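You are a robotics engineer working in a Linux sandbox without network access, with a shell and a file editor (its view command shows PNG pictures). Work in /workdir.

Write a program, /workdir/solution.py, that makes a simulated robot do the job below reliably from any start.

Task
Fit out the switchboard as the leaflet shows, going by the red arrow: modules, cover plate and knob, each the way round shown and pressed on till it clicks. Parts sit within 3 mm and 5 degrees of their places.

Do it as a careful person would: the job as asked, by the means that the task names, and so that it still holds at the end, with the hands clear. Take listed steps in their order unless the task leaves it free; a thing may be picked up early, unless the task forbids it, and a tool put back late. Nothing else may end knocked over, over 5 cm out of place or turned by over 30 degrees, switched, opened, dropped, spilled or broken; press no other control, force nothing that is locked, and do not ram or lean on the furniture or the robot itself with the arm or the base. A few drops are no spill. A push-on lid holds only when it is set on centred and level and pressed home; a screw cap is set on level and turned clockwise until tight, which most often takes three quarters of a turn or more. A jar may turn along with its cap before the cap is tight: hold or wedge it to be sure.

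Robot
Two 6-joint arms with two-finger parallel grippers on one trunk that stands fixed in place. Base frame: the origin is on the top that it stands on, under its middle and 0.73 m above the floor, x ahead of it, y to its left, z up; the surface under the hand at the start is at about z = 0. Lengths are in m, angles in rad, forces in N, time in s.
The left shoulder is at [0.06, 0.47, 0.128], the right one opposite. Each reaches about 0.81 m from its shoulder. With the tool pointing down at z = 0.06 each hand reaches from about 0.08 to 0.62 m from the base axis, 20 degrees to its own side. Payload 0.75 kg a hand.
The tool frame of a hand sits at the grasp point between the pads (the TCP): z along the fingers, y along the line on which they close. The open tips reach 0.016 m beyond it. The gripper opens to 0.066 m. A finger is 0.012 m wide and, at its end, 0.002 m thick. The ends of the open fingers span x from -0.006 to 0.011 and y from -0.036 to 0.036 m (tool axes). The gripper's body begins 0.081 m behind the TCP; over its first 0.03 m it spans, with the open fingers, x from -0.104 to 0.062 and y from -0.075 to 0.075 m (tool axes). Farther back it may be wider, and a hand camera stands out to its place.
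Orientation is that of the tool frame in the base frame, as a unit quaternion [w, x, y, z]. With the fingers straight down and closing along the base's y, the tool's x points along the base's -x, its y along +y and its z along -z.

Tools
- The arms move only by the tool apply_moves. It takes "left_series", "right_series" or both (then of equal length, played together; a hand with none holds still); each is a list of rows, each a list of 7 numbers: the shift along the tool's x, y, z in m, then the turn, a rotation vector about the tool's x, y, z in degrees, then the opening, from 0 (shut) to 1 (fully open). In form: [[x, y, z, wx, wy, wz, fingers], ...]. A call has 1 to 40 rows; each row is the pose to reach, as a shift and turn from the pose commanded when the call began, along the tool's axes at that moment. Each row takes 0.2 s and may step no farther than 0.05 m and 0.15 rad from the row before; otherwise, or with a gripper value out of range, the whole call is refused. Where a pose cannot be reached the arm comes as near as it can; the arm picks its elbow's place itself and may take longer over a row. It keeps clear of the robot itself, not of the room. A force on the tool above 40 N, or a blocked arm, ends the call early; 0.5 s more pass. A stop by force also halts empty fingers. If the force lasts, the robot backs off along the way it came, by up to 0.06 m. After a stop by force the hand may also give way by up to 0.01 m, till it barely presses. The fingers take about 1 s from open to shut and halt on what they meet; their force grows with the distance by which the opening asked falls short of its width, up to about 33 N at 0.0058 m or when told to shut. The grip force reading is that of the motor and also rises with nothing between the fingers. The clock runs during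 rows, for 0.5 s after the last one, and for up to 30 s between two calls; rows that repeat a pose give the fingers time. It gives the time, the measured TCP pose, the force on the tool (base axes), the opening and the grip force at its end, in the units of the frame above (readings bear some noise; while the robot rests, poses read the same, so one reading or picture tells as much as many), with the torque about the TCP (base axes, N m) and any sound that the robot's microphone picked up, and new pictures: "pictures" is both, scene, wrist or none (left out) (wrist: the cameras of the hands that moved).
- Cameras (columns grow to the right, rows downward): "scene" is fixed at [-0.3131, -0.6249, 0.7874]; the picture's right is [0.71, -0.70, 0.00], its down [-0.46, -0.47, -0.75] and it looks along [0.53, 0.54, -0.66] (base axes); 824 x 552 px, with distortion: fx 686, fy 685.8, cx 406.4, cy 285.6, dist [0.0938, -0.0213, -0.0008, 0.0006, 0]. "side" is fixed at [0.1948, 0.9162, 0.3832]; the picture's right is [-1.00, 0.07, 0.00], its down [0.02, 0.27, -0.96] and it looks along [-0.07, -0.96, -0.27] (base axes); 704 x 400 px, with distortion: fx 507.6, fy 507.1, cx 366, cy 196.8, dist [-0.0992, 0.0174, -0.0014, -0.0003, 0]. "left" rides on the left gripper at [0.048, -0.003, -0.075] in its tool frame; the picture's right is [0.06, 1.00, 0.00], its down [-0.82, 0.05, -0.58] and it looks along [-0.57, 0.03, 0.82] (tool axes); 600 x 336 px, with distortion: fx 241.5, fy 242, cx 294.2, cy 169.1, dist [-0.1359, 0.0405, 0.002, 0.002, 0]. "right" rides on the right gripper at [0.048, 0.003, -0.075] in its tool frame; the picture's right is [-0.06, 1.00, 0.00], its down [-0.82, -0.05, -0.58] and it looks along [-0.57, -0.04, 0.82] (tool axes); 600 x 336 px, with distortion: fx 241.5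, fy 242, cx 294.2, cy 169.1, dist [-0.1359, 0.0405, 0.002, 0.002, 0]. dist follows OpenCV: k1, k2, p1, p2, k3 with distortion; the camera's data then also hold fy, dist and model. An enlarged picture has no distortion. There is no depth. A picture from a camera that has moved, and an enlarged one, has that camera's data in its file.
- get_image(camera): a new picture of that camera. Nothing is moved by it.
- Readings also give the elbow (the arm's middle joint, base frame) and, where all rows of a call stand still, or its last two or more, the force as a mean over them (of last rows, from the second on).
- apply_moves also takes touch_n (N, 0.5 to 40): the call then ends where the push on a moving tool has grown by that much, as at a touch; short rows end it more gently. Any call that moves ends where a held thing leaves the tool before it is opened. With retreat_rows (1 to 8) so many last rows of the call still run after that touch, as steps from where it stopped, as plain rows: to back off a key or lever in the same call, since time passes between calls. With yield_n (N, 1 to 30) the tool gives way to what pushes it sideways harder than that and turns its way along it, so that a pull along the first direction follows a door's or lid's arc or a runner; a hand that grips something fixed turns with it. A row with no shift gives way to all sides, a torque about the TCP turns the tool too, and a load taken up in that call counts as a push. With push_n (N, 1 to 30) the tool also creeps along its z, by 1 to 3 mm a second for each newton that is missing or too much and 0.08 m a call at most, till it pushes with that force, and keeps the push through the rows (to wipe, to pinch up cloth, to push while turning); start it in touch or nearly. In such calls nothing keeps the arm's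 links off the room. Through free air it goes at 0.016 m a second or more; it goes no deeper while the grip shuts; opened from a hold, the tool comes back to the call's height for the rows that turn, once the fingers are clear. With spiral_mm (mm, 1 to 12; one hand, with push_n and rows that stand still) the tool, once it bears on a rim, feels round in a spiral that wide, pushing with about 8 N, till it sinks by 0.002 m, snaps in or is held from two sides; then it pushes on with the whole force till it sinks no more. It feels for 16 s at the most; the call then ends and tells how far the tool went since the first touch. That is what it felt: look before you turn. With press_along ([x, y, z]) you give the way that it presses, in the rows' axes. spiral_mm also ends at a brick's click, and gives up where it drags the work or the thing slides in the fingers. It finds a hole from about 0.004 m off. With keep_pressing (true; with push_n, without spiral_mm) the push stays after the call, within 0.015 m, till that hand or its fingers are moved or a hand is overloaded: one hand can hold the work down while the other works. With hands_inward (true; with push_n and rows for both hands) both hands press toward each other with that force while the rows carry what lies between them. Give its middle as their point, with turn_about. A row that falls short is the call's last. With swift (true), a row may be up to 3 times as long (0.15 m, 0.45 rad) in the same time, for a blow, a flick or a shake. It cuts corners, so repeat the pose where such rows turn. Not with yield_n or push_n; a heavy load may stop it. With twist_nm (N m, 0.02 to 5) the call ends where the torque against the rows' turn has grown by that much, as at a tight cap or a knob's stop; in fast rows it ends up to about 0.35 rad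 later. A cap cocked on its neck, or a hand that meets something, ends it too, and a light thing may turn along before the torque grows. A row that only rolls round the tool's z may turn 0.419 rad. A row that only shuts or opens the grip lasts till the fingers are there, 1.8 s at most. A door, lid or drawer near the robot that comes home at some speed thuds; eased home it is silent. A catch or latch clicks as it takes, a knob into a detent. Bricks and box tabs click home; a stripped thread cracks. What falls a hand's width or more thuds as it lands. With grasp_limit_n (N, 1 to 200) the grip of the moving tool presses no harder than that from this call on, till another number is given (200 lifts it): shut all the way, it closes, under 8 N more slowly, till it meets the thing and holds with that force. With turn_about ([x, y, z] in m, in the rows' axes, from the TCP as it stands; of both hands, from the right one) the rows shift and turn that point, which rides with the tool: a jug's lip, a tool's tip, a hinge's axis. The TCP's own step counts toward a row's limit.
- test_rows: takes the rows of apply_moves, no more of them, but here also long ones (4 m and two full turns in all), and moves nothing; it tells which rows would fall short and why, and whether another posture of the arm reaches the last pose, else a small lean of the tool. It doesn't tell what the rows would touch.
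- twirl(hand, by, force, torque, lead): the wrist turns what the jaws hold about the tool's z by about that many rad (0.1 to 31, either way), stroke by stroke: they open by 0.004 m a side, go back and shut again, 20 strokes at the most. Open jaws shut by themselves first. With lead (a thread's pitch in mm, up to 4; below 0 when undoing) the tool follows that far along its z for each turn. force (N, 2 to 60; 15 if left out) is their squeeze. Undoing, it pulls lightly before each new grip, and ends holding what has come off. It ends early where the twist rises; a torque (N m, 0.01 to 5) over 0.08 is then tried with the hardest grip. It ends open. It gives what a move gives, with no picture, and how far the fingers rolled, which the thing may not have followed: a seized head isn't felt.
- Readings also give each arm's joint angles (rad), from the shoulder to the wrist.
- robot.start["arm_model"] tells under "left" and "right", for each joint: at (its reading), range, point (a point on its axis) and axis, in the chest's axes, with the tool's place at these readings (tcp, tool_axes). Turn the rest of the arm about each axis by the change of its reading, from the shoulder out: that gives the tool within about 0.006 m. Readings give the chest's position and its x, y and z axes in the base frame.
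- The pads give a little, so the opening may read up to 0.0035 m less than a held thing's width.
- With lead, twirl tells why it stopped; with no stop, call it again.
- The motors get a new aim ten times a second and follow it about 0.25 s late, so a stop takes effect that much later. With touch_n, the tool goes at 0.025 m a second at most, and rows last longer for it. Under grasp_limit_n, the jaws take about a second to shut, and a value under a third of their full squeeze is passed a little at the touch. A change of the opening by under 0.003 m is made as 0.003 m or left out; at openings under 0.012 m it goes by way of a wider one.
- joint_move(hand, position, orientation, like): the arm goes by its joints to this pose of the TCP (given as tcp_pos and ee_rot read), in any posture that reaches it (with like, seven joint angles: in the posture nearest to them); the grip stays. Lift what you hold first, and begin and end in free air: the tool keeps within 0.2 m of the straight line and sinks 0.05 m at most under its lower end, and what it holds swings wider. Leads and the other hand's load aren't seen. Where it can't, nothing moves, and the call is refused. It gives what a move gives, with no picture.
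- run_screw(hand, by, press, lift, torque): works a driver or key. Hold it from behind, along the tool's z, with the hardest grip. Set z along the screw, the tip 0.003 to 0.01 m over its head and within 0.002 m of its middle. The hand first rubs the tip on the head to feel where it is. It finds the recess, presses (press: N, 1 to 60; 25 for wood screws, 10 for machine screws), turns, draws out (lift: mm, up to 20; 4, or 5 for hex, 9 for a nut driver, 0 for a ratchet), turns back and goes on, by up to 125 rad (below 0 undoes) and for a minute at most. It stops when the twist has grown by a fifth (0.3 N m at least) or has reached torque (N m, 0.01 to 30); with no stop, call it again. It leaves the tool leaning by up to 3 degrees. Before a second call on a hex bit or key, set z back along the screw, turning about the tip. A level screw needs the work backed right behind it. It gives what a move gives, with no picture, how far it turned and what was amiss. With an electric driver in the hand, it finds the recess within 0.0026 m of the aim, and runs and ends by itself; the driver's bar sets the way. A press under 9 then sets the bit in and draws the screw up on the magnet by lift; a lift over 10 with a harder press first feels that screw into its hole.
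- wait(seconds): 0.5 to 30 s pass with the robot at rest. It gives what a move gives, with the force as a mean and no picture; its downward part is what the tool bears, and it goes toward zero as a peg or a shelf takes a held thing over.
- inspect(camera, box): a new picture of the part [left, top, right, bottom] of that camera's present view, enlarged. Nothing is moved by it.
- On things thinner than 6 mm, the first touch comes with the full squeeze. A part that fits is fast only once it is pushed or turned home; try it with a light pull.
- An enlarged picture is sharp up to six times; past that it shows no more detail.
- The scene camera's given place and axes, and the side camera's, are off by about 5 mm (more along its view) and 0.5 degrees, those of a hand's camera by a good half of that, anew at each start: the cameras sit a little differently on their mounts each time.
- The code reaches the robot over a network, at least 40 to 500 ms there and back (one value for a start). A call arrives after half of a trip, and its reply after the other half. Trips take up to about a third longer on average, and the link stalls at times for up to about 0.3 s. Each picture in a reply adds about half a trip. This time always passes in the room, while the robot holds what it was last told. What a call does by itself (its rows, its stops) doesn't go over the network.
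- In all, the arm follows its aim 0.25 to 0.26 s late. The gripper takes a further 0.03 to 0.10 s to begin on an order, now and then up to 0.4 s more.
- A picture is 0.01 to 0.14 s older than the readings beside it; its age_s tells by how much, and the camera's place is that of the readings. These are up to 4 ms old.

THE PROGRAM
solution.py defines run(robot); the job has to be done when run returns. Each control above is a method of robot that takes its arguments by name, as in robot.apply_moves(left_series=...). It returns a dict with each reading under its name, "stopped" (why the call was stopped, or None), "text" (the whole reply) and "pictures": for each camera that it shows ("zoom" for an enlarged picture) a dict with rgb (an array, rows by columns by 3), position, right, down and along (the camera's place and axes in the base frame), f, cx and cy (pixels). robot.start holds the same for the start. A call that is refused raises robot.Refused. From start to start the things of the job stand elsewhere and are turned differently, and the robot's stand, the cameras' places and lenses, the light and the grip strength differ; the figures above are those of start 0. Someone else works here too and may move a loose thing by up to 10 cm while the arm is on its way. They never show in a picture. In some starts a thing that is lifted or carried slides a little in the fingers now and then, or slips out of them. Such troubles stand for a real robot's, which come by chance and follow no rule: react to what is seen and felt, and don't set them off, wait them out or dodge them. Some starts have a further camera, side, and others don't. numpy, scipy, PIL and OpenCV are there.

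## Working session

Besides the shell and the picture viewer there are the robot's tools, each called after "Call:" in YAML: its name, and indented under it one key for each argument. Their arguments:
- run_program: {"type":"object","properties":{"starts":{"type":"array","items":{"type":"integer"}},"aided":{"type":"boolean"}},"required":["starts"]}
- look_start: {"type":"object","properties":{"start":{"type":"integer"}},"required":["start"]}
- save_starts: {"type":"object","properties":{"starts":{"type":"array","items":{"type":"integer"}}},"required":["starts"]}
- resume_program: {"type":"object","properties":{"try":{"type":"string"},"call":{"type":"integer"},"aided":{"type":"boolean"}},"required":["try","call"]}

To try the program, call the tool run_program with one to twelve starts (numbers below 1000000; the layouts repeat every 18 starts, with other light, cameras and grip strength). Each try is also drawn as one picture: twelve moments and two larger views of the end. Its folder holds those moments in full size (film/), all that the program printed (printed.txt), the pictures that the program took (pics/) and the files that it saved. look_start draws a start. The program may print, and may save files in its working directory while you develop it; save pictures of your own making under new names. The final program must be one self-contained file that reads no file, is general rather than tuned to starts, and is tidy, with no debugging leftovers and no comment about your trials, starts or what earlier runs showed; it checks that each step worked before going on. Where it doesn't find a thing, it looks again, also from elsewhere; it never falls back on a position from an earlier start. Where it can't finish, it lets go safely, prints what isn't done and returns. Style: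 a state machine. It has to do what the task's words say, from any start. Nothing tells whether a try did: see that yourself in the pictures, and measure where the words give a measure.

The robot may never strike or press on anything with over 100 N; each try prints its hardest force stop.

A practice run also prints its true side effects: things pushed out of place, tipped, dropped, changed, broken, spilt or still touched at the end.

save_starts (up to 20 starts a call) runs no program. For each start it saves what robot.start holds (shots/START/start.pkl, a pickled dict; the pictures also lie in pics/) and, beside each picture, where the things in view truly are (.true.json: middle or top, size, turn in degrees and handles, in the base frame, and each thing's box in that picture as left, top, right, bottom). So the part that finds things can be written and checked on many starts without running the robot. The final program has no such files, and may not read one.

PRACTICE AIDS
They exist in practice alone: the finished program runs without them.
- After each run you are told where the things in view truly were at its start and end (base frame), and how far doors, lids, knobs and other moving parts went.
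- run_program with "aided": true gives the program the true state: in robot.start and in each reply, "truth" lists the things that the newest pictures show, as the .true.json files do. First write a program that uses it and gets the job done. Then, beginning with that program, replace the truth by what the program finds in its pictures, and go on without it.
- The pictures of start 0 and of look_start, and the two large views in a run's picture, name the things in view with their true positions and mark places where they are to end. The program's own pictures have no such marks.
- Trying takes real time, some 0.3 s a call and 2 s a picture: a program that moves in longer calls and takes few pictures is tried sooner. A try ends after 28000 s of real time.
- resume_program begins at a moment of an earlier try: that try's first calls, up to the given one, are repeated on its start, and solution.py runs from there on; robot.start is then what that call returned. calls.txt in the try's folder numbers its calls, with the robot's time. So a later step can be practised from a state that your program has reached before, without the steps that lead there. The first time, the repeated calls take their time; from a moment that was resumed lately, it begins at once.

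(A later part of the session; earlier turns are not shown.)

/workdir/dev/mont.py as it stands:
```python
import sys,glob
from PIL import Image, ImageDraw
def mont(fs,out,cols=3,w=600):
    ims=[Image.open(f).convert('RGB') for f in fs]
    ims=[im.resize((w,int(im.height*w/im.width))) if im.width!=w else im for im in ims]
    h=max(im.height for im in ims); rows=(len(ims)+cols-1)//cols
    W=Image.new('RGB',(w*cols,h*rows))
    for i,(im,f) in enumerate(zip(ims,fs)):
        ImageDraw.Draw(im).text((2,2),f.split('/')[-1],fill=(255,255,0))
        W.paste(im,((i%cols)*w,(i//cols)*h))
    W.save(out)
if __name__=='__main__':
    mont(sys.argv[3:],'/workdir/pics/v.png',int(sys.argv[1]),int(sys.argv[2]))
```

Call:
run_program:
  starts: [0,1,2,4,5,6,7,12,14]
  aided: true

```text
start 0: the program ran to its end; ended at 511 s after 244 calls; force stops 0; side effects: none; picture: runs/016_start0/film.png
truly, at the start (base frame, m): switchboard base middle [0.184, 0.005, 0.032], turned -90.0 degrees; white switch module middle [0.368, 0.194, 0.016], turned 0.0 degrees; white switch module middle [0.314, 0.245, 0.021], turned -90.0 degrees; white switch module middle [0.229, 0.185, 0.021], turned -90.0 degrees; white switch module middle [0.229, 0.245, 0.021], turned -90.0 degrees; red indicator module middle [0.314, 0.305, 0.021], turned -90.0 degrees; grey blank module middle [0.229, 0.305, 0.019], turned -90.0 degrees; white socket module middle [0.139, 0.26, 0.019], turned -90.0 degrees; black charger module middle [0.109, -0.18, 0.019], turned -90.0 degrees; cream regulator module middle [0.139, 0.18, 0.025], turned -90.0 degrees; gold cover plate middle [0.264, -0.245, 0.021], turned -90.0 degrees; black regulator knob middle [0.082, -0.331, 0.012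], turned 161.0 degrees
truly, at the end (base frame, m): switchboard base middle [0.184, 0.005, 0.032], turned -90.0 degrees; white switch module middle [0.369, 0.194, 0.016], turned 0.0 degrees; white switch module middle [0.221, 0.016, 0.059], turned -89.0 degrees; white switch module middle [0.221, 0.062, 0.059], turned -90.0 degrees; white switch module middle [0.221, 0.039, 0.059], turned -90.0 degrees; red indicator module middle [0.314, 0.305, 0.021], turned -90.0 degrees; grey blank module middle [0.229, 0.305, 0.019], turned -90.0 degrees; white socket module middle [0.139, 0.26, 0.019], turned -90.0 degrees; black charger module middle [0.109, -0.18, 0.019], turned -90.0 degrees; cream regulator module middle [0.139, 0.18, 0.025], turned -90.0 degrees; gold cover plate middle [0.264, -0.245, 0.021], turned -90.0 degrees; black regulator knob middle [0.082, -0.331, 0.012], turned 161.0 degrees; switchboard leaflet middle [0.481, 0.0, 0.133], turned -90.0 degrees; green parts tray middle [0.214, 0.0, 0.008], turned -90.0 degrees
TROUBLE at call 231 switch there is no way to take the switch
trouble: there is no way to take the switch
TROUBLE at call 237 switch there is no way to take the switch
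trouble: there is no way to take the switch
TROUBLE at call 243 switch there is no way to take the switch
trouble: there is no way to take the switch
not done: switch, regulator, indicator, socket, charger, blank, plate, knob
calls 244 real 3172 s left 8 {'heard': 3, 'snap': 3}

start 1: the program ran to its end; ended at 488 s after 288 calls; force stops 0; side effects: none; picture: runs/016_start1/film.png
truly, at the start (base frame, m): switchboard base middle [0.185, 0.004, 0.032], turned -89.0 degrees; white switch module middle [0.337, 0.11, 0.015], turned 167.0 degrees; white switch module middle [0.312, 0.246, 0.021], turned -89.0 degrees; white switch module middle [0.228, 0.184, 0.021], turned -89.0 degrees; white switch module middle [0.227, 0.244, 0.021], turned -89.0 degrees; red indicator module middle [0.311, 0.306, 0.021], turned -89.0 degrees; grey blank module middle [0.226, 0.304, 0.019], turned -89.0 degrees; white socket module middle [0.137, 0.258, 0.019], turned -89.0 degrees; black charger module middle [0.112, -0.182, 0.019], turned -89.0 degrees; cream regulator module middle [0.138, 0.178, 0.025], turned -89.0 degrees; gold cover plate middle [0.268, -0.245, 0.021], turned -89.0 degrees; black regulator knob middle [0.148, -0.326, 0.012], turned -7.0 degrees
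truly, at the end (base frame, m): switchboard base middle [0.185, 0.004, 0.032], turned -89.0 degrees; white switch module middle [0.358, 0.437, 0.017], turned -38.0 degrees; white switch module middle [0.222, 0.016, 0.059], turned -89.0 degrees; white switch module middle [0.221, 0.061, 0.059], turned -89.0 degrees; white switch module middle [0.222, 0.038, 0.059], turned -89.0 degrees; red indicator module middle [0.311, 0.306, 0.021], turned -89.0 degrees; grey blank module middle [0.226, 0.304, 0.019], turned -89.0 degrees; white socket module middle [0.137, 0.258, 0.019], turned -89.0 degrees; black charger module middle [0.112, -0.182, 0.019], turned -89.0 degrees; cream regulator module middle [0.138, 0.178, 0.025], turned -89.0 degrees; gold cover plate middle [0.268, -0.245, 0.021], turned -89.0 degrees; black regulator knob middle [0.148, -0.326, 0.012], turned -7.0 degrees; switchboard leaflet middle [0.481, 0.0, 0.133], turned -90.0 degrees
TROUBLE at call 283 switch a pose is out of reach
trouble: a pose is out of reach
TROUBLE at call 285 switch a pose is out of reach
trouble: a pose is out of reach
TROUBLE at call 287 switch a pose is out of reach
trouble: a pose is out of reach
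not done: switch, regulator, indicator, socket, charger, blank, plate, knob
calls 288 real 1447 s left 8 {'heard': 3, 'snap': 3}

start 2: the program ran to its end; ended at 775 s after 440 calls; force stops 0; side effects: none; picture: runs/016_start2/film.png
truly, at the start (base frame, m): switchboard base middle [0.184, 0.005, 0.032], turned -90.0 degrees; white switch module middle [0.342, 0.161, 0.015], turned 4.0 degrees; white switch module middle [0.314, 0.245, 0.021], turned -90.0 degrees; white switch module middle [0.229, 0.185, 0.021], turned -90.0 degrees; white switch module middle [0.229, 0.245, 0.021], turned -90.0 degrees; red indicator module middle [0.314, 0.305, 0.021], turned -90.0 degrees; grey blank module middle [0.229, 0.305, 0.019], turned -90.0 degrees; white socket module middle [0.139, 0.26, 0.019], turned -90.0 degrees; black charger module middle [0.0, -0.181, 0.015], turned 160.0 degrees; cream regulator module middle [0.139, 0.18, 0.025], turned -90.0 degrees; gold cover plate middle [0.264, -0.245, 0.021], turned -90.0 degrees; black regulator knob middle [0.107, -0.332, 0.012], turned -21.0 degrees; switchboard leaflet middle [0.483, 0.054, 0.133], turned -91.0 degrees
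truly, at the end (base frame, m): switchboard base middle [0.184, 0.005, 0.032], turned -90.0 degrees; white switch module middle [0.361, 0.439, 0.011], turned 29.0 degrees; white switch module middle [0.221, 0.016, 0.059], turned -91.0 degrees; white switch module middle [0.221, 0.061, 0.059], turned -91.0 degrees; white switch module middle [0.221, 0.039, 0.059], turned -91.0 degrees; red indicator module middle [0.314, 0.305, 0.021], turned -90.0 degrees; grey blank module middle [0.229, 0.305, 0.019], turned -90.0 degrees; white socket module middle [0.139, 0.26, 0.019], turned -90.0 degrees; black charger module middle [0.0, -0.181, 0.015], turned 160.0 degrees; cream regulator module middle [0.139, 0.18, 0.025], turned -90.0 degrees; gold cover plate middle [0.264, -0.245, 0.021], turned -90.0 degrees; black regulator knob middle [0.107, -0.332, 0.012], turned -21.0 degrees; switchboard leaflet middle [0.483, 0.054, 0.133], turned -91.0 degrees; green parts tray middle [0.214, 0.0, 0.008], turned -90.0 degrees
TROUBLE at call 353 switch the switch is not seen in the fingers
trouble: the switch is not seen in the fingers
TROUBLE at call 386 switch a pose is out of reach
trouble: a pose is out of reach
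not done: switch, regulator, indicator, socket, charger, blank, plate, knob
calls 440 real 1570 s left 8 {'heard': 3, 'snap': 3}

start 4: the program ran to its end; ended at 519 s after 249 calls; force stops 0; side effects: none; picture: runs/016_start4/film.png
truly, at the start (base frame, m): switchboard base middle [0.184, 0.005, 0.032], turned -90.0 degrees; white switch module middle [0.348, 0.168, 0.016], turned -175.0 degrees; white switch module middle [0.314, 0.245, 0.021], turned -90.0 degrees; white switch module middle [0.229, 0.185, 0.021], turned -90.0 degrees; white switch module middle [0.229, 0.245, 0.021], turned -90.0 degrees; red indicator module middle [0.314, 0.305, 0.021], turned -90.0 degrees; grey blank module middle [0.229, 0.305, 0.019], turned -90.0 degrees; white socket module middle [0.139, 0.26, 0.019], turned -90.0 degrees; black charger module middle [0.109, -0.18, 0.019], turned -90.0 degrees; cream regulator module middle [0.139, 0.18, 0.025], turned -90.0 degrees; gold cover plate middle [0.264, -0.245, 0.021], turned -90.0 degrees; black regulator knob middle [0.081, -0.328, 0.012], turned -54.0 degrees; switchboard leaflet middle [0.481, 0.0, 0.133], turned -90.0 degrees
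truly, at the end (base frame, m): switchboard base middle [0.184, 0.005, 0.032], turned -90.0 degrees; white switch module middle [0.348, 0.168, 0.016], turned -175.0 degrees; white switch module middle [0.221, 0.016, 0.059], turned -90.0 degrees; white switch module middle [0.221, 0.061, 0.059], turned -91.0 degrees; white switch module middle [0.221, 0.039, 0.059], turned -91.0 degrees; red indicator module middle [0.314, 0.305, 0.021], turned -90.0 degrees; grey blank module middle [0.229, 0.305, 0.019], turned -90.0 degrees; white socket module middle [0.139, 0.26, 0.019], turned -90.0 degrees; black charger module middle [0.109, -0.18, 0.019], turned -90.0 degrees; cream regulator module middle [0.139, 0.18, 0.025], turned -90.0 degrees; gold cover plate middle [0.264, -0.245, 0.021], turned -90.0 degrees; black regulator knob middle [0.081, -0.328, 0.012], turned -54.0 degrees; switchboard leaflet middle [0.481, 0.0, 0.133], turned -90.0 degrees; green parts tray middle [0.214, 0.0, 0.008], turned -90.0 degrees
TROUBLE at call 236 switch there is no way to take the switch
trouble: there is no way to take the switch
TROUBLE at call 242 switch there is no way to take the switch
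trouble: there is no way to take the switch
TROUBLE at call 248 switch there is no way to take the switch
trouble: there is no way to take the switch
not done: switch, regulator, indicator, socket, charger, blank, plate, knob
calls 249 real 6535 s left 8 {'heard': 3, 'snap': 3}

start 5: the program ran to its end; ended at 1342 s after 749 calls; force stops 0; side effects: none; picture: runs/016_start5/film.png
truly, at the start (base frame, m): switchboard base middle [0.184, 0.005, 0.032], turned -90.0 degrees; white switch module middle [0.314, 0.185, 0.021], turned -90.0 degrees; white switch module middle [0.314, 0.245, 0.021], turned -90.0 degrees; white switch module middle [0.229, 0.185, 0.021], turned -90.0 degrees; white switch module middle [0.229, 0.245, 0.021], turned -90.0 degrees; red indicator module middle [0.314, 0.305, 0.021], turned -90.0 degrees; grey blank module middle [0.229, 0.305, 0.019], turned -90.0 degrees; white socket module middle [0.139, 0.26, 0.019], turned -90.0 degrees; black charger module middle [0.109, -0.18, 0.019], turned -90.0 degrees; cream regulator module middle [0.139, 0.18, 0.025], turned -90.0 degrees; gold cover plate middle [0.264, -0.245, 0.021], turned -90.0 degrees; black regulator knob middle [-0.013, -0.278, 0.008], turned 137.0 degrees; switchboard leaflet middle [0.484, 0.0, 0.133], turned -91.0 degrees
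truly, at the end (base frame, m): switchboard base middle [0.184, 0.005, 0.032], turned -90.0 degrees; white switch module middle [0.221, 0.039, 0.059], turned -90.0 degrees; white switch module middle [0.221, -0.006, 0.059], turned -91.0 degrees; white switch module middle [0.221, 0.061, 0.059], turned -89.0 degrees; white switch module middle [0.221, 0.016, 0.059], turned -91.0 degrees; red indicator module middle [0.147, 0.061, 0.059], turned -91.0 degrees; grey blank module middle [0.229, 0.305, 0.019], turned -90.0 degrees; white socket module middle [0.147, 0.028, 0.057], turned -89.0 degrees; black charger module middle [0.109, -0.18, 0.019], turned -90.0 degrees; cream regulator module middle [0.221, -0.04, 0.063], turned -89.0 degrees; gold cover plate middle [0.264, -0.245, 0.021], turned -90.0 degrees; black regulator knob middle [-0.013, -0.278, 0.008], turned 137.0 degrees
not done: charger, blank, plate, knob
calls 749 real 1118 s left 4 {'heard': 7, 'snap': 7}

start 6: the program ran to its end; ended at 1227 s after 864 calls; force stops 0; side effects: none; picture: runs/016_start6/film.png
truly, at the start (base frame, m): switchboard base middle [0.184, 0.005, 0.032], turned -90.0 degrees; white switch module middle [0.314, 0.185, 0.021], turned -90.0 degrees; white switch module middle [0.314, 0.245, 0.021], turned -90.0 degrees; white switch module middle [0.229, 0.185, 0.021], turned -90.0 degrees; white switch module middle [0.229, 0.245, 0.021], turned -90.0 degrees; red indicator module middle [0.314, 0.305, 0.021], turned -90.0 degrees; grey blank module middle [0.229, 0.305, 0.019], turned -90.0 degrees; white socket module middle [0.139, 0.26, 0.019], turned -90.0 degrees; black charger module middle [0.109, -0.18, 0.019], turned -90.0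 degrees; cream regulator module middle [0.139, 0.18, 0.025], turned -90.0 degrees; gold cover plate middle [0.264, -0.245, 0.021], turned -90.0 degrees; black regulator knob middle [-0.053, -0.207, 0.008], turned 56.0 degrees
truly, at the end (base frame, m): switchboard base middle [0.184, 0.005, 0.032], turned -90.0 degrees; white switch module middle [0.221, 0.039, 0.059], turned -91.0 degrees; white switch module middle [0.221, -0.007, 0.059], turned -90.0 degrees; white switch module middle [0.221, 0.061, 0.059], turned -90.0 degrees; white switch module middle [0.221, 0.016, 0.059], turned -89.0 degrees; red indicator module middle [0.147, 0.061, 0.059], turned -90.0 degrees; grey blank module middle [0.147, -0.052, 0.057], turned -90.0 degrees; white socket module middle [0.147, 0.027, 0.057], turned -90.0 degrees; black charger module middle [0.147, -0.018, 0.057], turned -89.0 degrees; cream regulator module middle [0.221, -0.04, 0.063], turned -90.0 degrees; gold cover plate middle [0.184, 0.005, 0.066], turned -90.0 degrees; black regulator knob middle [-0.053, -0.207, 0.008], turned 56.0 degrees; stock card middle [-0.31, -0.567, 0.121], turned -176.0 degrees
TROUBLE at call 718 plate stopped in row 1 (right hand): the held thing left the tool; the commanded pose is now the measured one
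trouble: stopped in row 1 (right hand): the held thing left the tool; the commanded pose is now the measured one
TROUBLE at call 812 plate no plate is to be seen
trouble: no plate is to be seen
TROUBLE at call 863 plate a pose is out of reach
trouble: a pose is out of reach
not done: plate, knob
calls 864 real 937 s left 2 {'heard': 9, 'snap': 9}

start 7: the program ran to its end; ended at 1577 s after 951 calls; force stops 0; side effects: none; picture: runs/016_start7/film.png
truly, at the start (base frame, m): switchboard base middle [0.184, 0.005, 0.032], turned -90.0 degrees; white switch module middle [0.332, 0.097, 0.015], turned 140.0 degrees; white switch module middle [0.314, 0.245, 0.021], turned -90.0 degrees; white switch module middle [0.229, 0.185, 0.021], turned -90.0 degrees; white switch module middle [0.229, 0.245, 0.021], turned -90.0 degrees; red indicator module middle [0.314, 0.305, 0.021], turned -90.0 degrees; grey blank module middle [0.229, 0.305, 0.019], turned -90.0 degrees; white socket module middle [0.139, 0.26, 0.019], turned -90.0 degrees; black charger module middle [0.109, -0.18, 0.019], turned -90.0 degrees; cream regulator module middle [0.139, 0.18, 0.025], turned -90.0 degrees; gold cover plate middle [0.264, -0.245, 0.021], turned -90.0 degrees; black regulator knob middle [0.109, -0.265, 0.012], turned -90.0 degrees
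truly, at the end (base frame, m): switchboard base middle [0.185, 0.006, 0.032], turned -90.0 degrees; white switch module middle [0.222, -0.006, 0.059], turned -91.0 degrees; white switch module middle [0.222, 0.017, 0.059], turned -90.0 degrees; white switch module middle [0.221, 0.062, 0.059], turned -90.0 degrees; white switch module middle [0.222, 0.04, 0.059], turned -90.0 degrees; red indicator module middle [0.148, 0.062, 0.059], turned -90.0 degrees; grey blank module middle [0.148, -0.051, 0.057], turned -89.0 degrees; white socket module middle [0.148, 0.028, 0.057], turned -90.0 degrees; black charger module middle [0.148, -0.017, 0.057], turned -90.0 degrees; cream regulator module middle [0.222, -0.04, 0.063], turned -90.0 degrees; gold cover plate middle [0.184, -0.006, 0.073], turned -89.0 degrees; black regulator knob middle [0.109, -0.264, 0.012], turned -90.0 degrees
TROUBLE at call 779 plate the plate does not sit
trouble: the plate does not sit
TROUBLE at call 865 plate no plate is to be seen
trouble: no plate is to be seen
TROUBLE at call 950 plate no plate is to be seen
trouble: no plate is to be seen
not done: plate, knob
calls 951 real 1078 s left 2 {'heard': 9, 'snap': 9}

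start 12: the program ran to its end; ended at 706 s after 529 calls; force stops 0; side effects: none; picture: runs/016_start12/film.png
truly, at the start (base frame, m): switchboard base middle [0.184, 0.005, 0.032], turned -90.0 degrees; white switch module middle [0.314, 0.185, 0.021], turned -90.0 degrees; white switch module middle [0.314, 0.245, 0.021], turned -90.0 degrees; white switch module middle [0.229, 0.185, 0.021], turned -90.0 degrees; white switch module middle [0.229, 0.245, 0.021], turned -90.0 degrees; red indicator module middle [0.314, 0.305, 0.021], turned -90.0 degrees; grey blank module middle [0.229, 0.305, 0.019], turned -90.0 degrees; white socket module middle [0.139, 0.26, 0.019], turned -90.0 degrees; black charger module middle [0.109, -0.18, 0.019], turned -90.0 degrees; cream regulator module middle [0.03, 0.092, 0.021], turned 179.0 degrees; gold cover plate middle [0.264, -0.245, 0.021], turned -90.0 degrees; black regulator knob middle [0.11, -0.326, 0.012], turned 75.0 degrees; switchboard leaflet middle [0.481, 0.0, 0.133], turned -90.0 degrees
truly, at the end (base frame, m): switchboard base middle [0.184, 0.005, 0.032], turned -90.0 degrees; white switch module middle [0.221, 0.039, 0.059], turned -90.0 degrees; white switch module middle [0.221, 0.016, 0.059], turned -90.0 degrees; white switch module middle [0.221, 0.062, 0.059], turned -90.0 degrees; white switch module middle [0.224, -0.04, 0.063], turned 7.0 degrees; red indicator module middle [0.314, 0.305, 0.021], turned -90.0 degrees; grey blank module middle [0.229, 0.305, 0.019], turned -90.0 degrees; white socket module middle [0.139, 0.26, 0.019], turned -90.0 degrees; black charger module middle [0.109, -0.18, 0.019], turned -90.0 degrees; cream regulator module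 middle [0.03, 0.092, 0.021], turned 179.0 degrees; gold cover plate middle [0.264, -0.245, 0.021], turned -90.0 degrees; black regulator knob middle [0.11, -0.326, 0.012], turned 75.0 degrees; stock card middle [-0.31, -0.567, 0.121], turned -176.0 degrees
TROUBLE at call 200 switch stopped in row 11 (left hand): the held thing left the tool; the commanded pose is now the measured one
trouble: stopped in row 11 (left hand): the held thing left the tool; the commanded pose is now the measured one
TROUBLE at call 358 switch no switch is to be seen
trouble: no switch is to be seen
TROUBLE at call 443 switch no switch is to be seen
trouble: no switch is to be seen
TROUBLE at call 528 switch no switch is to be seen
trouble: no switch is to be seen
not done: switch, regulator, indicator, socket, charger, blank, plate, knob
calls 529 real 608 s left 8 {'heard': 3, 'snap': 3}

start 14: the program ran to its end; ended at 1180 s after 810 calls; force stops 0; side effects: none; picture: runs/016_start14/film.png
truly, at the start (base frame, m): switchboard base middle [0.184, 0.005, 0.032], turned -90.0 degrees; white switch module middle [0.314, 0.185, 0.021], turned -90.0 degrees; white switch module middle [0.314, 0.245, 0.021], turned -90.0 degrees; white switch module middle [0.229, 0.185, 0.021], turned -90.0 degrees; white switch module middle [0.229, 0.245, 0.021], turned -90.0 degrees; red indicator module middle [0.314, 0.305, 0.021], turned -90.0 degrees; grey blank module middle [0.229, 0.305, 0.019], turned -90.0 degrees; white socket module middle [0.139, 0.26, 0.019], turned -90.0 degrees; black charger module middle [0.109, -0.18, 0.019], turned -90.0 degrees; cream regulator module middle [0.004, 0.181, 0.021], turned -148.0 degrees; gold cover plate middle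 [0.264, -0.245, 0.021], turned -90.0 degrees; black regulator knob middle [0.015, -0.313, 0.008], turned 146.0 degrees
truly, at the end (base frame, m): switchboard base middle [0.184, 0.005, 0.032], turned -90.0 degrees; white switch module middle [0.221, 0.039, 0.059], turned -90.0 degrees; white switch module middle [0.221, -0.006, 0.059], turned -91.0 degrees; white switch module middle [0.221, 0.061, 0.059], turned -90.0 degrees; white switch module middle [0.221, 0.016, 0.059], turned -90.0 degrees; red indicator module middle [0.147, 0.061, 0.059], turned -90.0 degrees; grey blank module middle [0.147, -0.052, 0.057], turned -91.0 degrees; white socket module middle [0.147, 0.028, 0.057], turned -90.0 degrees; black charger module middle [0.147, -0.018, 0.057], turned -91.0 degrees; cream regulator module middle [0.221, -0.04, 0.063], turned -91.0 degrees; gold cover plate middle [0.184, 0.005, 0.066], turned -89.0 degrees; black regulator knob middle [0.015, -0.313, 0.008], turned 146.0 degrees
TROUBLE at call 630 plate stopped in row 12 (right hand): the held thing left the tool; the commanded pose is now the measured one
trouble: stopped in row 12 (right hand): the held thing left the tool; the commanded pose is now the measured one
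TROUBLE at call 724 plate no plate is to be seen
trouble: no plate is to be seen
TROUBLE at call 809 plate no plate is to be seen
trouble: no plate is to be seen
not done: plate, knob
calls 810 real 894 s left 2 {'heard': 9, 'snap': 9}
```

```bash
cd /workdir; for s in 6 14 7; do echo == $s; awk '/^choose plate/{p=1} p' runs/016_start$s/trace.txt | grep -v -e settle -e '   plan' | cut -c1-150 | awk '{print} /TROUBLE/{getline; print; exit}'; done
```

```text
== 6
choose plate call 596 t 666
approach plate call 596 t 666
   search 106 plate [('0.85', 265.6, -228.6, 27.1, -91, 2)]
grasp plate call 604 t 675
   see 107 plate q0.98 v0.44 mm [-0.93 -9.47 -4.49] deg [-0.11  0.01 -0.54]
choose plate call 610 t 680
approach plate call 610 t 680
   search 108 plate []
   search 109 plate []
choose plate call 620 t 689
survey plate call 620 t 689
   search 110 plate [('0.84', 267.1, -244.0, 22.0, 90, 0)]
choose plate call 623 t 698
approach plate call 623 t 699
   search 111 plate [('0.86', 265.7, -228.6, 27.1, -91, 2)]
grasp plate call 628 t 704
   see 112 plate q0.98 v0.45 mm [-1.13 -9.48 -4.56] deg [-0.05  0.03 -0.55]
choose plate call 634 t 709
approach plate call 634 t 710
   search 113 plate [('0.84', 265.4, -228.8, 26.7, 89, 2)]
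grasp plate call 640 t 715
   see 114 plate q0.98 v0.45 mm [-1.01 -9.13 -3.71] deg [-0.2   0.14 -0.5 ]
   see 115 plate q0.97 v0.44 mm [ 0.1  -0.77  0.18] deg [-0.08 -0.13 -0.18]
choose plate call 649 t 722
approach plate call 649 t 722
   search 116 plate []
   search 117 plate []
choose plate call 659 t 731
survey plate call 659 t 731
   search 118 plate [('0.80', 267.0, -244.0, 22.1, -90, 0)]
choose plate call 664 t 743
approach plate call 664 t 743
   search 119 plate [('0.86', 265.6, -228.5, 27.2, -91, 2)]
grasp plate call 669 t 748
   see 120 plate q0.98 v0.45 mm [-0.89 -9.48 -4.38] deg [-0.08  0.05 -0.51]
choose plate call 675 t 752
approach plate call 675 t 752
   search 121 plate [('0.84', 265.6, -229.2, 26.6, 89, 2)]
grasp plate call 681 t 756
   see 122 plate q0.83 v0.46 mm [-0.73 -2.06 -3.47] deg [ 0.05 -0.05 -0.53]
   see 123 plate q0.84 v0.44 mm [ 0.15  0.52 -0.01] deg [-0.18 -0.05 -0.25]
   grip 0.0 26.1
   see 124 plate q0.80 v0.33 mm [-0.7  -2.46  0.81] deg [ 0.88 -0.32  0.12]
insert plate call 694 t 766
   see 125 plate q0.87 v0.32 mm [-1.08 -7.3  -0.34] deg [-0.36 -0.02 -0.09]
   see 126 assembly q0.71 v0.29 mm [0.08 0.7  0.52] deg [ 0.26 -0.04  0.36]
   descend 1.0 [ 1.1 -0.3  6.1] [-0.3 -0.  -0.4] F[0. 2. 2.]
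   see 127 plate q0.88 v0.32 mm [-1.06 -0.72 -0.12] deg [-0.09  0.27 -0.04]
   see 128 assembly q0.69 v0.25 mm [ 0.19 -0.1   0.23] deg [-0.06  0.08 -0.08]
   descend 0.6 [0.4 0.9 4.6] [0.5 0.2 0.3] F[0. 1. 3.]
   descend 0.6 [-0.5 -0.9  3.7] [-0.1 -0.1 -0.3] F[1. 2. 1.]
   descend 0.6 [-0.  -0.1  4.4] [-0.1  0.   0.3] F[1. 2. 2.]
   ! ['stopped in row 1 (right hand): the held thing left the tool; the commanded pose is now the measured one']
TROUBLE stopped in row 1 (right hand): the held thing left the tool; the commanded pose is now the measured one ['insert:1443', 'g:1539', 'descend:726
   truth {'name': 'gold cover plate', 'centre': [0.184, 0.005, 0.066], 'yaw': -90.0, 'tilt': 0, 'foot_top_z': [0.061, 0.071]}
== 14
choose plate call 608 t 705
approach plate call 608 t 705
   search 105 plate [('0.89', 266.1, -244.6, 23.9, 90, 1)]
grasp plate call 616 t 713
   see 106 plate q0.97 v0.50 mm [-0.74  3.24  1.59] deg [ 0.47 -0.18  0.27]
   see 107 plate q0.97 v0.47 mm [-0.24  0.51 -0.1 ] deg [0.06 0.13 0.12]
   grip 0.0 26.2
   see 108 plate q0.91 v0.37 mm [1.24 0.87 0.85] deg [ 0.69  0.28 -0.32]
insert plate call 628 t 723
   ! ['stopped in row 12 (right hand): the held thing left the tool; the commanded pose is now the measured one']
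TROUBLE stopped in row 12 (right hand): the held thing left the tool; the commanded pose is now the measured one ['insert:1432', 'travel:1165', 'go:70
   truth {'name': 'gold cover plate', 'centre': [0.184, 0.005, 0.066], 'yaw': -89.0, 'tilt': 0, 'foot_top_z': [0.061, 0.071]}
== 7
choose plate call 669 t 800
approach plate call 669 t 800
   search 116 plate [('0.82', 269.2, -231.6, 27.3, -91, 1)]
grasp plate call 677 t 809
   see 117 plate q0.72 v0.46 mm [-1.18 -1.39  1.28] deg [-0.1  -2.65 -0.28]
   see 118 plate q0.70 v0.45 mm [ 0.06 -0.11 -2.18] deg [ 0.14  0.9  -0.17]
   grip 0.0 26.0
   see 119 plate q0.82 v0.35 mm [ 0.45 -1.08 -2.22] deg [ 0.56  1.51 -0.16]
insert plate call 692 t 823
   see 120 plate q0.72 v0.36 mm [0.61 4.37 0.07] deg [-0.22  0.21  0.08]
   see 121 assembly q0.76 v0.30 mm [-0.18  0.26  0.15] deg [0.24 0.08 0.31]
   descend 1.0 [-1.  -0.1  6. ] [ 0.1 -0.1  0.1] F[0. 1. 2.]
   see 122 plate q0.73 v0.36 mm [ 0.45 -0.23 -0.09] deg [-0.31  0.04  0.03]
   see 123 assembly q0.71 v0.24 mm [ 0.05 -0.09 -0.08] deg [-0.44  0.28 -0.25]
   descend 0.6 [-0.7 -0.7  4.5] [-0.2  0.1  0. ] F[1. 1. 2.]
   descend 0.6 [-0.8  0.6  3.6] [-0.1  0.  -0.1] F[2. 1. 4.]
   descend 0.6 [ 0.6 -0.   4.1] [-0.3  0.2 -0.4] F[-1.  1.  1.]
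   descend 0 [-0.3 -0.1 -0.3] [ 0.1  0.3 -0. ] F[-0. -1.  6.]
   sink [-0.9 -0.  -3.9] [ 0.1  0.3 -0. ] F[-1.  0.  4.]
   grip 30.8 31.1
press plate call 723 t 862
   see 124 assembly q0.69 v0.43 mm [ 0.03  0.65 -0.06] deg [ 0.44 -0.39  0.06]
   off mm [-0.63 -0.28  6.76] deg [-0.38 -0.9  -0.41]
   grip 0.0 0.0
   descend 0.8 mm [-0.64  0.83  3.04] deg [ 0.14  0.06 -0.2 ]
   push 2 [-0.6  0.   2.5] [ 0.  3. 12.]
   push 7 [-0.6  0.   2.5] [-2. -5. 11.]
   push 12 [-0.6  0.1  2.4] [-2.  0. 16.]
   push 16 [-0.5  0.1  2.3] [-3. -6. 19.]
   push 20 [-0.4  0.1  2.2] [-1.  1. 26.]
   push 24 [-0.4  0.1  2.1] [-1.  2. 29.]
   push 27 [-0.4  0.1  2.1] [-2.  0. 31.]
   push 30 [-0.3  0.1  2.1] [-3. -3. 32.]
   push 0 [-0.3  0.2  2.6] [-1. -4.  8.]
   see 125 assembly q0.68 v0.43 mm [0.16 0.02 0.05] deg [-0.01 -0.07  0.02]
   off mm [-0.15 -0.06  5.7 ] deg [ 0.15 -0.84 -0.25]
   grip 0.0 0.0
   descend 0.8 mm [-0.57  0.53  1.24] deg [ 0.31 -0.03 -0.05]
   push 2 [-0.8  0.2  3.6] [-2. -6.  8.]
   push 7 [-0.7  0.3  3.5] [-2. -6. 12.]
   push 12 [-0.6  0.4  3.4] [-3. -7. 16.]
   push 16 [-0.6  0.4  3.3] [-1.  1. 23.]
   push 20 [-0.6  0.4  3.2] [-1.  1. 28.]
   push 24 [-0.4  0.4  3.2] [-2. -2. 28.]
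   push 27 [-0.4  0.4  3.1] [-1. -1. 30.]
   push 30 [-0.4  0.5  3.1] [-0.  3. 35.]
   push 0 [-0.5  0.6  3.6] [-0. -1. 10.]
   see 126 assembly q0.69 v0.43 mm [ 0.07  0.27 -0.17] deg [ 0.08 -0.06 -0.05]
   off mm [-0.4  -0.1   5.93] deg [ 0.01 -0.74 -0.19]
   grip 0.0 0.0
   descend 0.8 mm [-1.42 -0.01  4.17] deg [ 0.32 -0.05 -0.17]
   push 2 [-1.8  0.3  3.6] [-1. -3. 12.]
   push 7 [-1.8  0.4  3.5] [-3. -8. 14.]
   push 12 [-1.7  0.4  3.4] [-2. -6. 17.]
   push 16 [-1.7  0.4  3.3] [-3. -7. 20.]
   push 20 [-1.6  0.5  3.3] [-2. -3. 26.]
   push 24 [-1.6  0.5  3.2] [-3. -5. 28.]
   push 27 [-1.6  0.5  3.2] [-1. -1. 33.]
   push 0 [-1.6  0.6  3.6] [-2. -6.  9.]
   see 127 assembly q0.69 v0.43 mm [ 0.15  0.27 -0.11] deg [-0.1   0.    0.02]
   off mm [-0.34  0.03  5.78] deg [ 0.34 -0.77 -0.12]
TROUBLE the plate does not sit ['press:1482']
   truth {'name': 'gold cover plate', 'centre': [0.184, -0.006, 0.073], 'yaw': -89.0, 'tilt': 6, 'foot_top_z': [0.058, 0.088]}
```

```bash
cd /workdir; R=runs/016_start6; Q=runs/016_start7; python3 dev/mont.py 3 560 $R/d106* $R/d107* $R/d122* $R/d125* $R/d108* $Q/d116* $Q/d117* $Q/d119* $Q/d122*
```

```text
(no output)
```

View /workdir/pics/v.png

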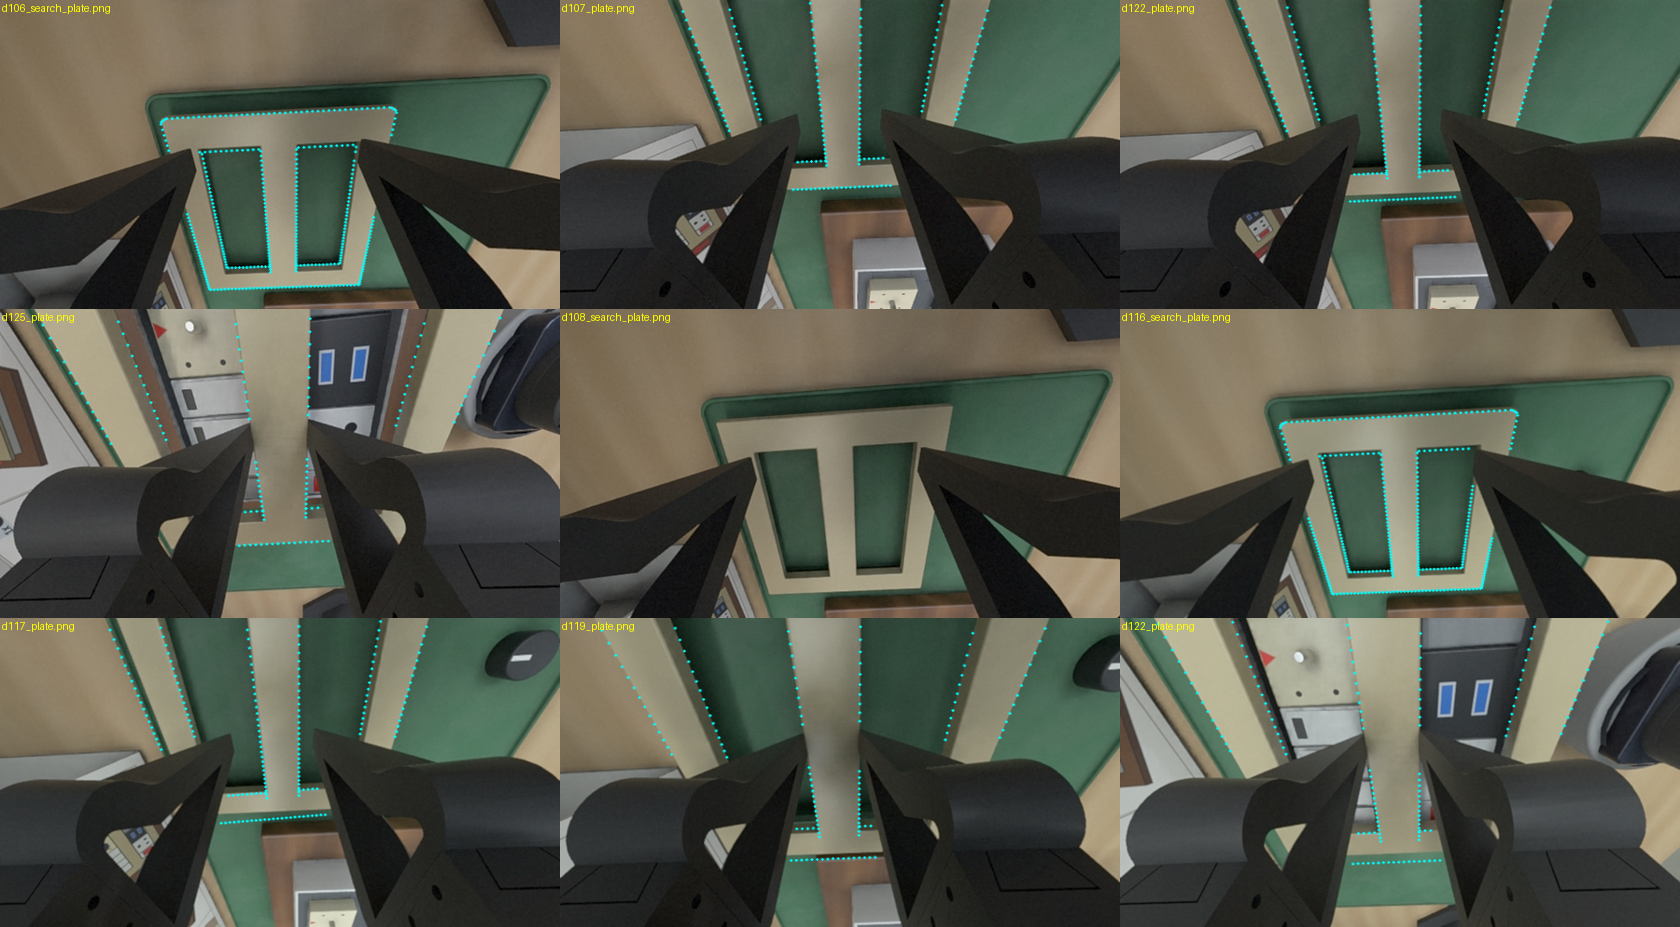

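```bash
cd /workdir; f() { sed 's/np.float64//g; s/array//g; s/  */ /g' | cut -c1-190; }; for s in 1 2; do echo == $s; awk '/^choose switch/{n++} n>=4' runs/016_start$s/trace.txt | grep -v -e settle -e truth | f | head -42; done; echo == 5; awk '/^choose charger/{n++} n>=1' runs/016_start5/trace.txt | f | head -16
```

```text
== 1
choose switch call 226 t 303
approach switch call 226 t 303
 plan 1068.2s None
 search 45 switch [('0.61', 352.8, 112.2, 14.1, 172, 83), ('0.57', 353.0, 111.9, 13.1, -17, 96), ('0.56', 352.9, 111.5, 12.5, 132, 96)]
grasp switch call 232 t 1385
 plan 2.1s ('bench [372.5 443.9 9.7] up 0.12', 'w', (45.0), 'tool z', ([ 0. , 0.01, -1. ]), 'x', ([ 0.98, -0.22, -0. ]))
 see 46 switch q0.84 v1.00 mm [0.52 0.67 0.24] deg [-0.88 -0.17 -0.57]
 see 47 switch q0.87 v1.00 mm [-0.06 0.03 -0.44] deg [-0.08 0.19 -0.06]
 grip 0.0 43.8
 see 48 switch q0.83 v0.79 mm [0.69 0.48 0.06] deg [-0.2 0.09 0.08]
set_down switch call 244 t 1398
 see 49 switch q0.79 v0.79 mm [-0.6 0.69 -0.76] deg [ 0.04 0.11 -0.11]
 grip 59.0 58.7
choose switch call 255 t 1410
approach switch call 255 t 1410
 plan 1.1s ('bench [360. 440. 27.1] up 1.00', 'w', (45.0), 'tool z', ([-0.48, -0.14, -0.87]), 'x', ([-0.82, -0.27, 0.5 ]))
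 search 50 switch [('0.67', 371.9, 445.2, 9.7, -145, 85), ('0.57', 372.1, 445.8, 9.8, -42, 94)]
grasp switch call 262 t 1418
 plan 1.7s ('bench [360. 440. 27.1] up 1.00', 'w', (45.0), 'tool z', ([-0.48, -0.14, -0.87]), 'x', ([-0.82, -0.28, 0.5 ]))
 see 51 switch q0.77 v1.00 mm [-0.17 0.28 3.22] deg [ 1.5 0.41 -1.2 ]
 see 52 switch q0.73 v1.00 mm [ 1.17 -0.11 -0.11] deg [-0.19 -0.38 0.09]
 grip 0.0 43.8
 see 53 switch q0.99 v0.70 mm [ 0.88 -0.3 0.06] deg [-0.47 -0.42 0.2 ]
set_down switch call 274 t 1428
 see 54 switch q0.88 v0.69 mm [-0.94 1.15 -0.12] deg [ 0.03 0.16 -0.06]
 grip 59.0 58.7
choose switch call 283 t 1440
approach switch call 283 t 1440
 plan 0.3s ('seat', 'w', (45.0), 'tool z', ([ 0.01, 0.02, -1. ]), 'x', ([-0.77, 0.64, 0. ]))
TROUBLE a pose is out of reach ['approach:1356', 'overlook:1175', 'g:1539', 'clears_robot:752', 'reach:664']
recover switch call 284 t 1442
choose switch call 285 t 1443
approach switch call 285 t 1443
 plan 0.3s ('seat', 'w', (45.0), 'tool z', ([ 0.01, 0.02, -1. ]), 'x', ([-0.77, 0.64, 0. ]))
TROUBLE a pose is out of reach ['approach:1356', 'overlook:1175', 'g:1539', 'clears_robot:752', 'reach:664']
recover switch call 286 t 1445
choose switch call 287 t 1446
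approach switch call 287 t 1446
 plan 0.3s ('seat', 'w', (45.0), 'tool z', ([ 0.01, 0.02, -1. ]), 'x', ([-0.77, 0.64, 0. ]))
TROUBLE a pose is out of reach ['approach:1356', 'overlook:1175', 'g:1539', 'clears_robot:752', 'reach:664']
recover switch call 288 t 1447
give_up switch call 288 t 1447
== 2
choose switch call 212 t 283
approach switch call 212 t 283
 plan 2.1s ('bench [347. 438.9 11.5] up 0.14', 'w', (45.0), 'tool z', ([ 0., -0., -1.]), 'x', ([ 1. , 0.08, -0. ]))
 search 46 switch []
 search 47 switch []
choose switch call 222 t 294
survey switch call 222 t 294
 search 48 switch [('0.90', 334.3, 167.2, 12.9, 5, 82), ('0.60', 344.5, 166.1, 13.6, 8, 98), ('0.60', 344.7, 166.3, 13.3, 7, 98), ('0.60', 344.5, 166.2, 13.4, 7, 98)]
choose switch call 231 t 312
approach switch call 231 t 312
 plan 2.8s ('bench [347. 438.9 11.5] up 0.14', 'w', (45.0), 'tool z', ([ 0., -0., -1.]), 'x', ([ 1. , 0.08, -0. ]))
 search 49 switch []
 search 50 switch []
choose switch call 240 t 326
survey switch call 240 t 326
 search 51 switch [('0.90', 334.4, 167.3, 12.8, 5, 82), ('0.60', 344.7, 166.4, 13.2, 8, 98), ('0.60', 344.5, 166.1, 13.6, -172, 98), ('0.60', 344.5, 166.2, 13.4, -173, 98)]
choose switch call 249 t 345
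approach switch call 249 t 345
 plan 3.4s ('bench [347. 438.9 11.5] up 0.14', 'w', (45.0), 'tool z', ([ 0., -0., -1.]), 'x', ([ 1. , 0.08, -0. ]))
 search 52 switch []
 search 53 switch []
choose switch call 258 t 360
survey switch call 258 t 361
 search 54 switch [('0.90', 334.4, 167.3, 12.8, 5, 82)]
choose switch call 267 t 381
approach switch call 267 t 381
 plan 3.9s ('bench [347. 438.9 11.5] up 0.14', 'w', (45.0), 'tool z', ([ 0., -0., -1.]), 'x', ([ 1. , 0.08, -0. ]))
 search 55 switch []
 search 56 switch []
choose switch call 276 t 396
survey switch call 276 t 396
 search 57 switch [('0.90', 334.4, 167.3, 12.8, 5, 82), ('0.61', 344.5, 166.1, 13.6, 8, 97), ('0.61', 344.5, 166.2, 13.4, -172, 98), ('0.60', 344.7, 166.4, 13.2, -172, 98)]
choose switch call 285 t 414
approach switch call 285 t 414
 plan 2.1s ('bench [347. 438.9 11.5] up 0.14', 'w', (45.0), 'tool z', ([ 0., -0., -1.]), 'x', ([ 1. , 0.08, -0. ]))
 search 58 switch []
 search 59 switch []
choose switch call 294 t 426
survey switch call 294 t 426
 search 60 switch [('0.90', 334.3, 167.2, 12.9, 5, 82), ('0.60', 344.5, 166.1, 13.6, 8, 97), ('0.60', 344.7, 166.4, 13.2, -172, 98), ('0.60', 344.3, 166.0, 13.5, 7, 99)]
choose switch call 303 t 445
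approach switch call 303 t 446
== 5
choose charger call 483 t 590
survey charger call 483 t 590
 search 85 charger [('0.76', 95.7, 5.5, 24.6, -1, 123), ('0.75', 95.6, -6.8, 24.9, -1, 123)]
choose charger call 493 t 619
approach charger call 493 t 619
 plan 0.1s None
 search 86 charger []
 search 87 charger []
choose charger call 502 t 631
survey charger call 502 t 631
 search 88 charger [('0.75', 95.8, 6.1, 24.5, 178, 123)]
choose charger call 511 t 661
approach charger call 511 t 661
 plan 0.1s None
 search 89 charger []
 search 90 charger []
```

```bash
cd /workdir; R=runs/016_start2; Q=runs/016_start5; P=runs/016_start1; python3 dev/mont.py 3 520 $R/d046* $R/d047* $R/d048* $Q/d085* $Q/d086* $Q/film/$(ls $Q/film | head -1) $P/d045* $P/d050* $P/d054*; grep -n 'search [0-9]* charger' $Q/trace.txt | head -3 | cut -c1-200;  awk '/^survey/{n++} n==1' $Q/trace.txt | head -14 | cut -c1-150
```

```text
286:   search 85 charger [('0.76', 95.7, 5.5, 24.6, -1, 123), ('0.75', 95.6, -6.8, 24.9, -1, 123)]
290:   search 86 charger []
291:   search 87 charger []
survey switch call 26 t 29
   search 6 switch [('0.94', 313.0, 178.3, 33.1, -90, 0), ('0.93', 313.5, 238.2, 32.7, -90, 0), ('0.91', 227.8, 178.7, 33.1, -90, 1), ('0.89', 228.4, 
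   search 7 plate [('0.66', 262.4, -229.1, 24.2, 90, 0)]
   search 8 indicator [('0.86', 313.8, 298.4, 32.4, 90, 1)]
   search 9 blank [('0.75', 229.1, 298.5, 31.9, 90, 1)]
   search 10 regulator [('0.88', 137.1, 174.3, 33.9, -90, 1)]
   search 11 socket [('0.90', 137.3, 254.2, 34.0, -90, 1)]
   search 12 knob [('0.93', -17.0, -280.3, 18.2, 136, 2)]
choose switch call 35 t 100
approach switch call 35 t 100
   plan 0.7s ('seat', 'w', np.float64(45.0), 'tool z', array([ 0.01, -0.  , -1.  ]), 'x', array([ 0.,  1., -0.]))
   search 13 switch [('0.90', 229.0, 179.6, 33.5, -91, 0)]
grasp switch call 41 t 108
   plan 1.3s ('seat', 'w', np.float64(45.0), 'tool z', array([ 0.,  0., -1.]), 'x', array([0.01, 1.  , 0.  ]))
```

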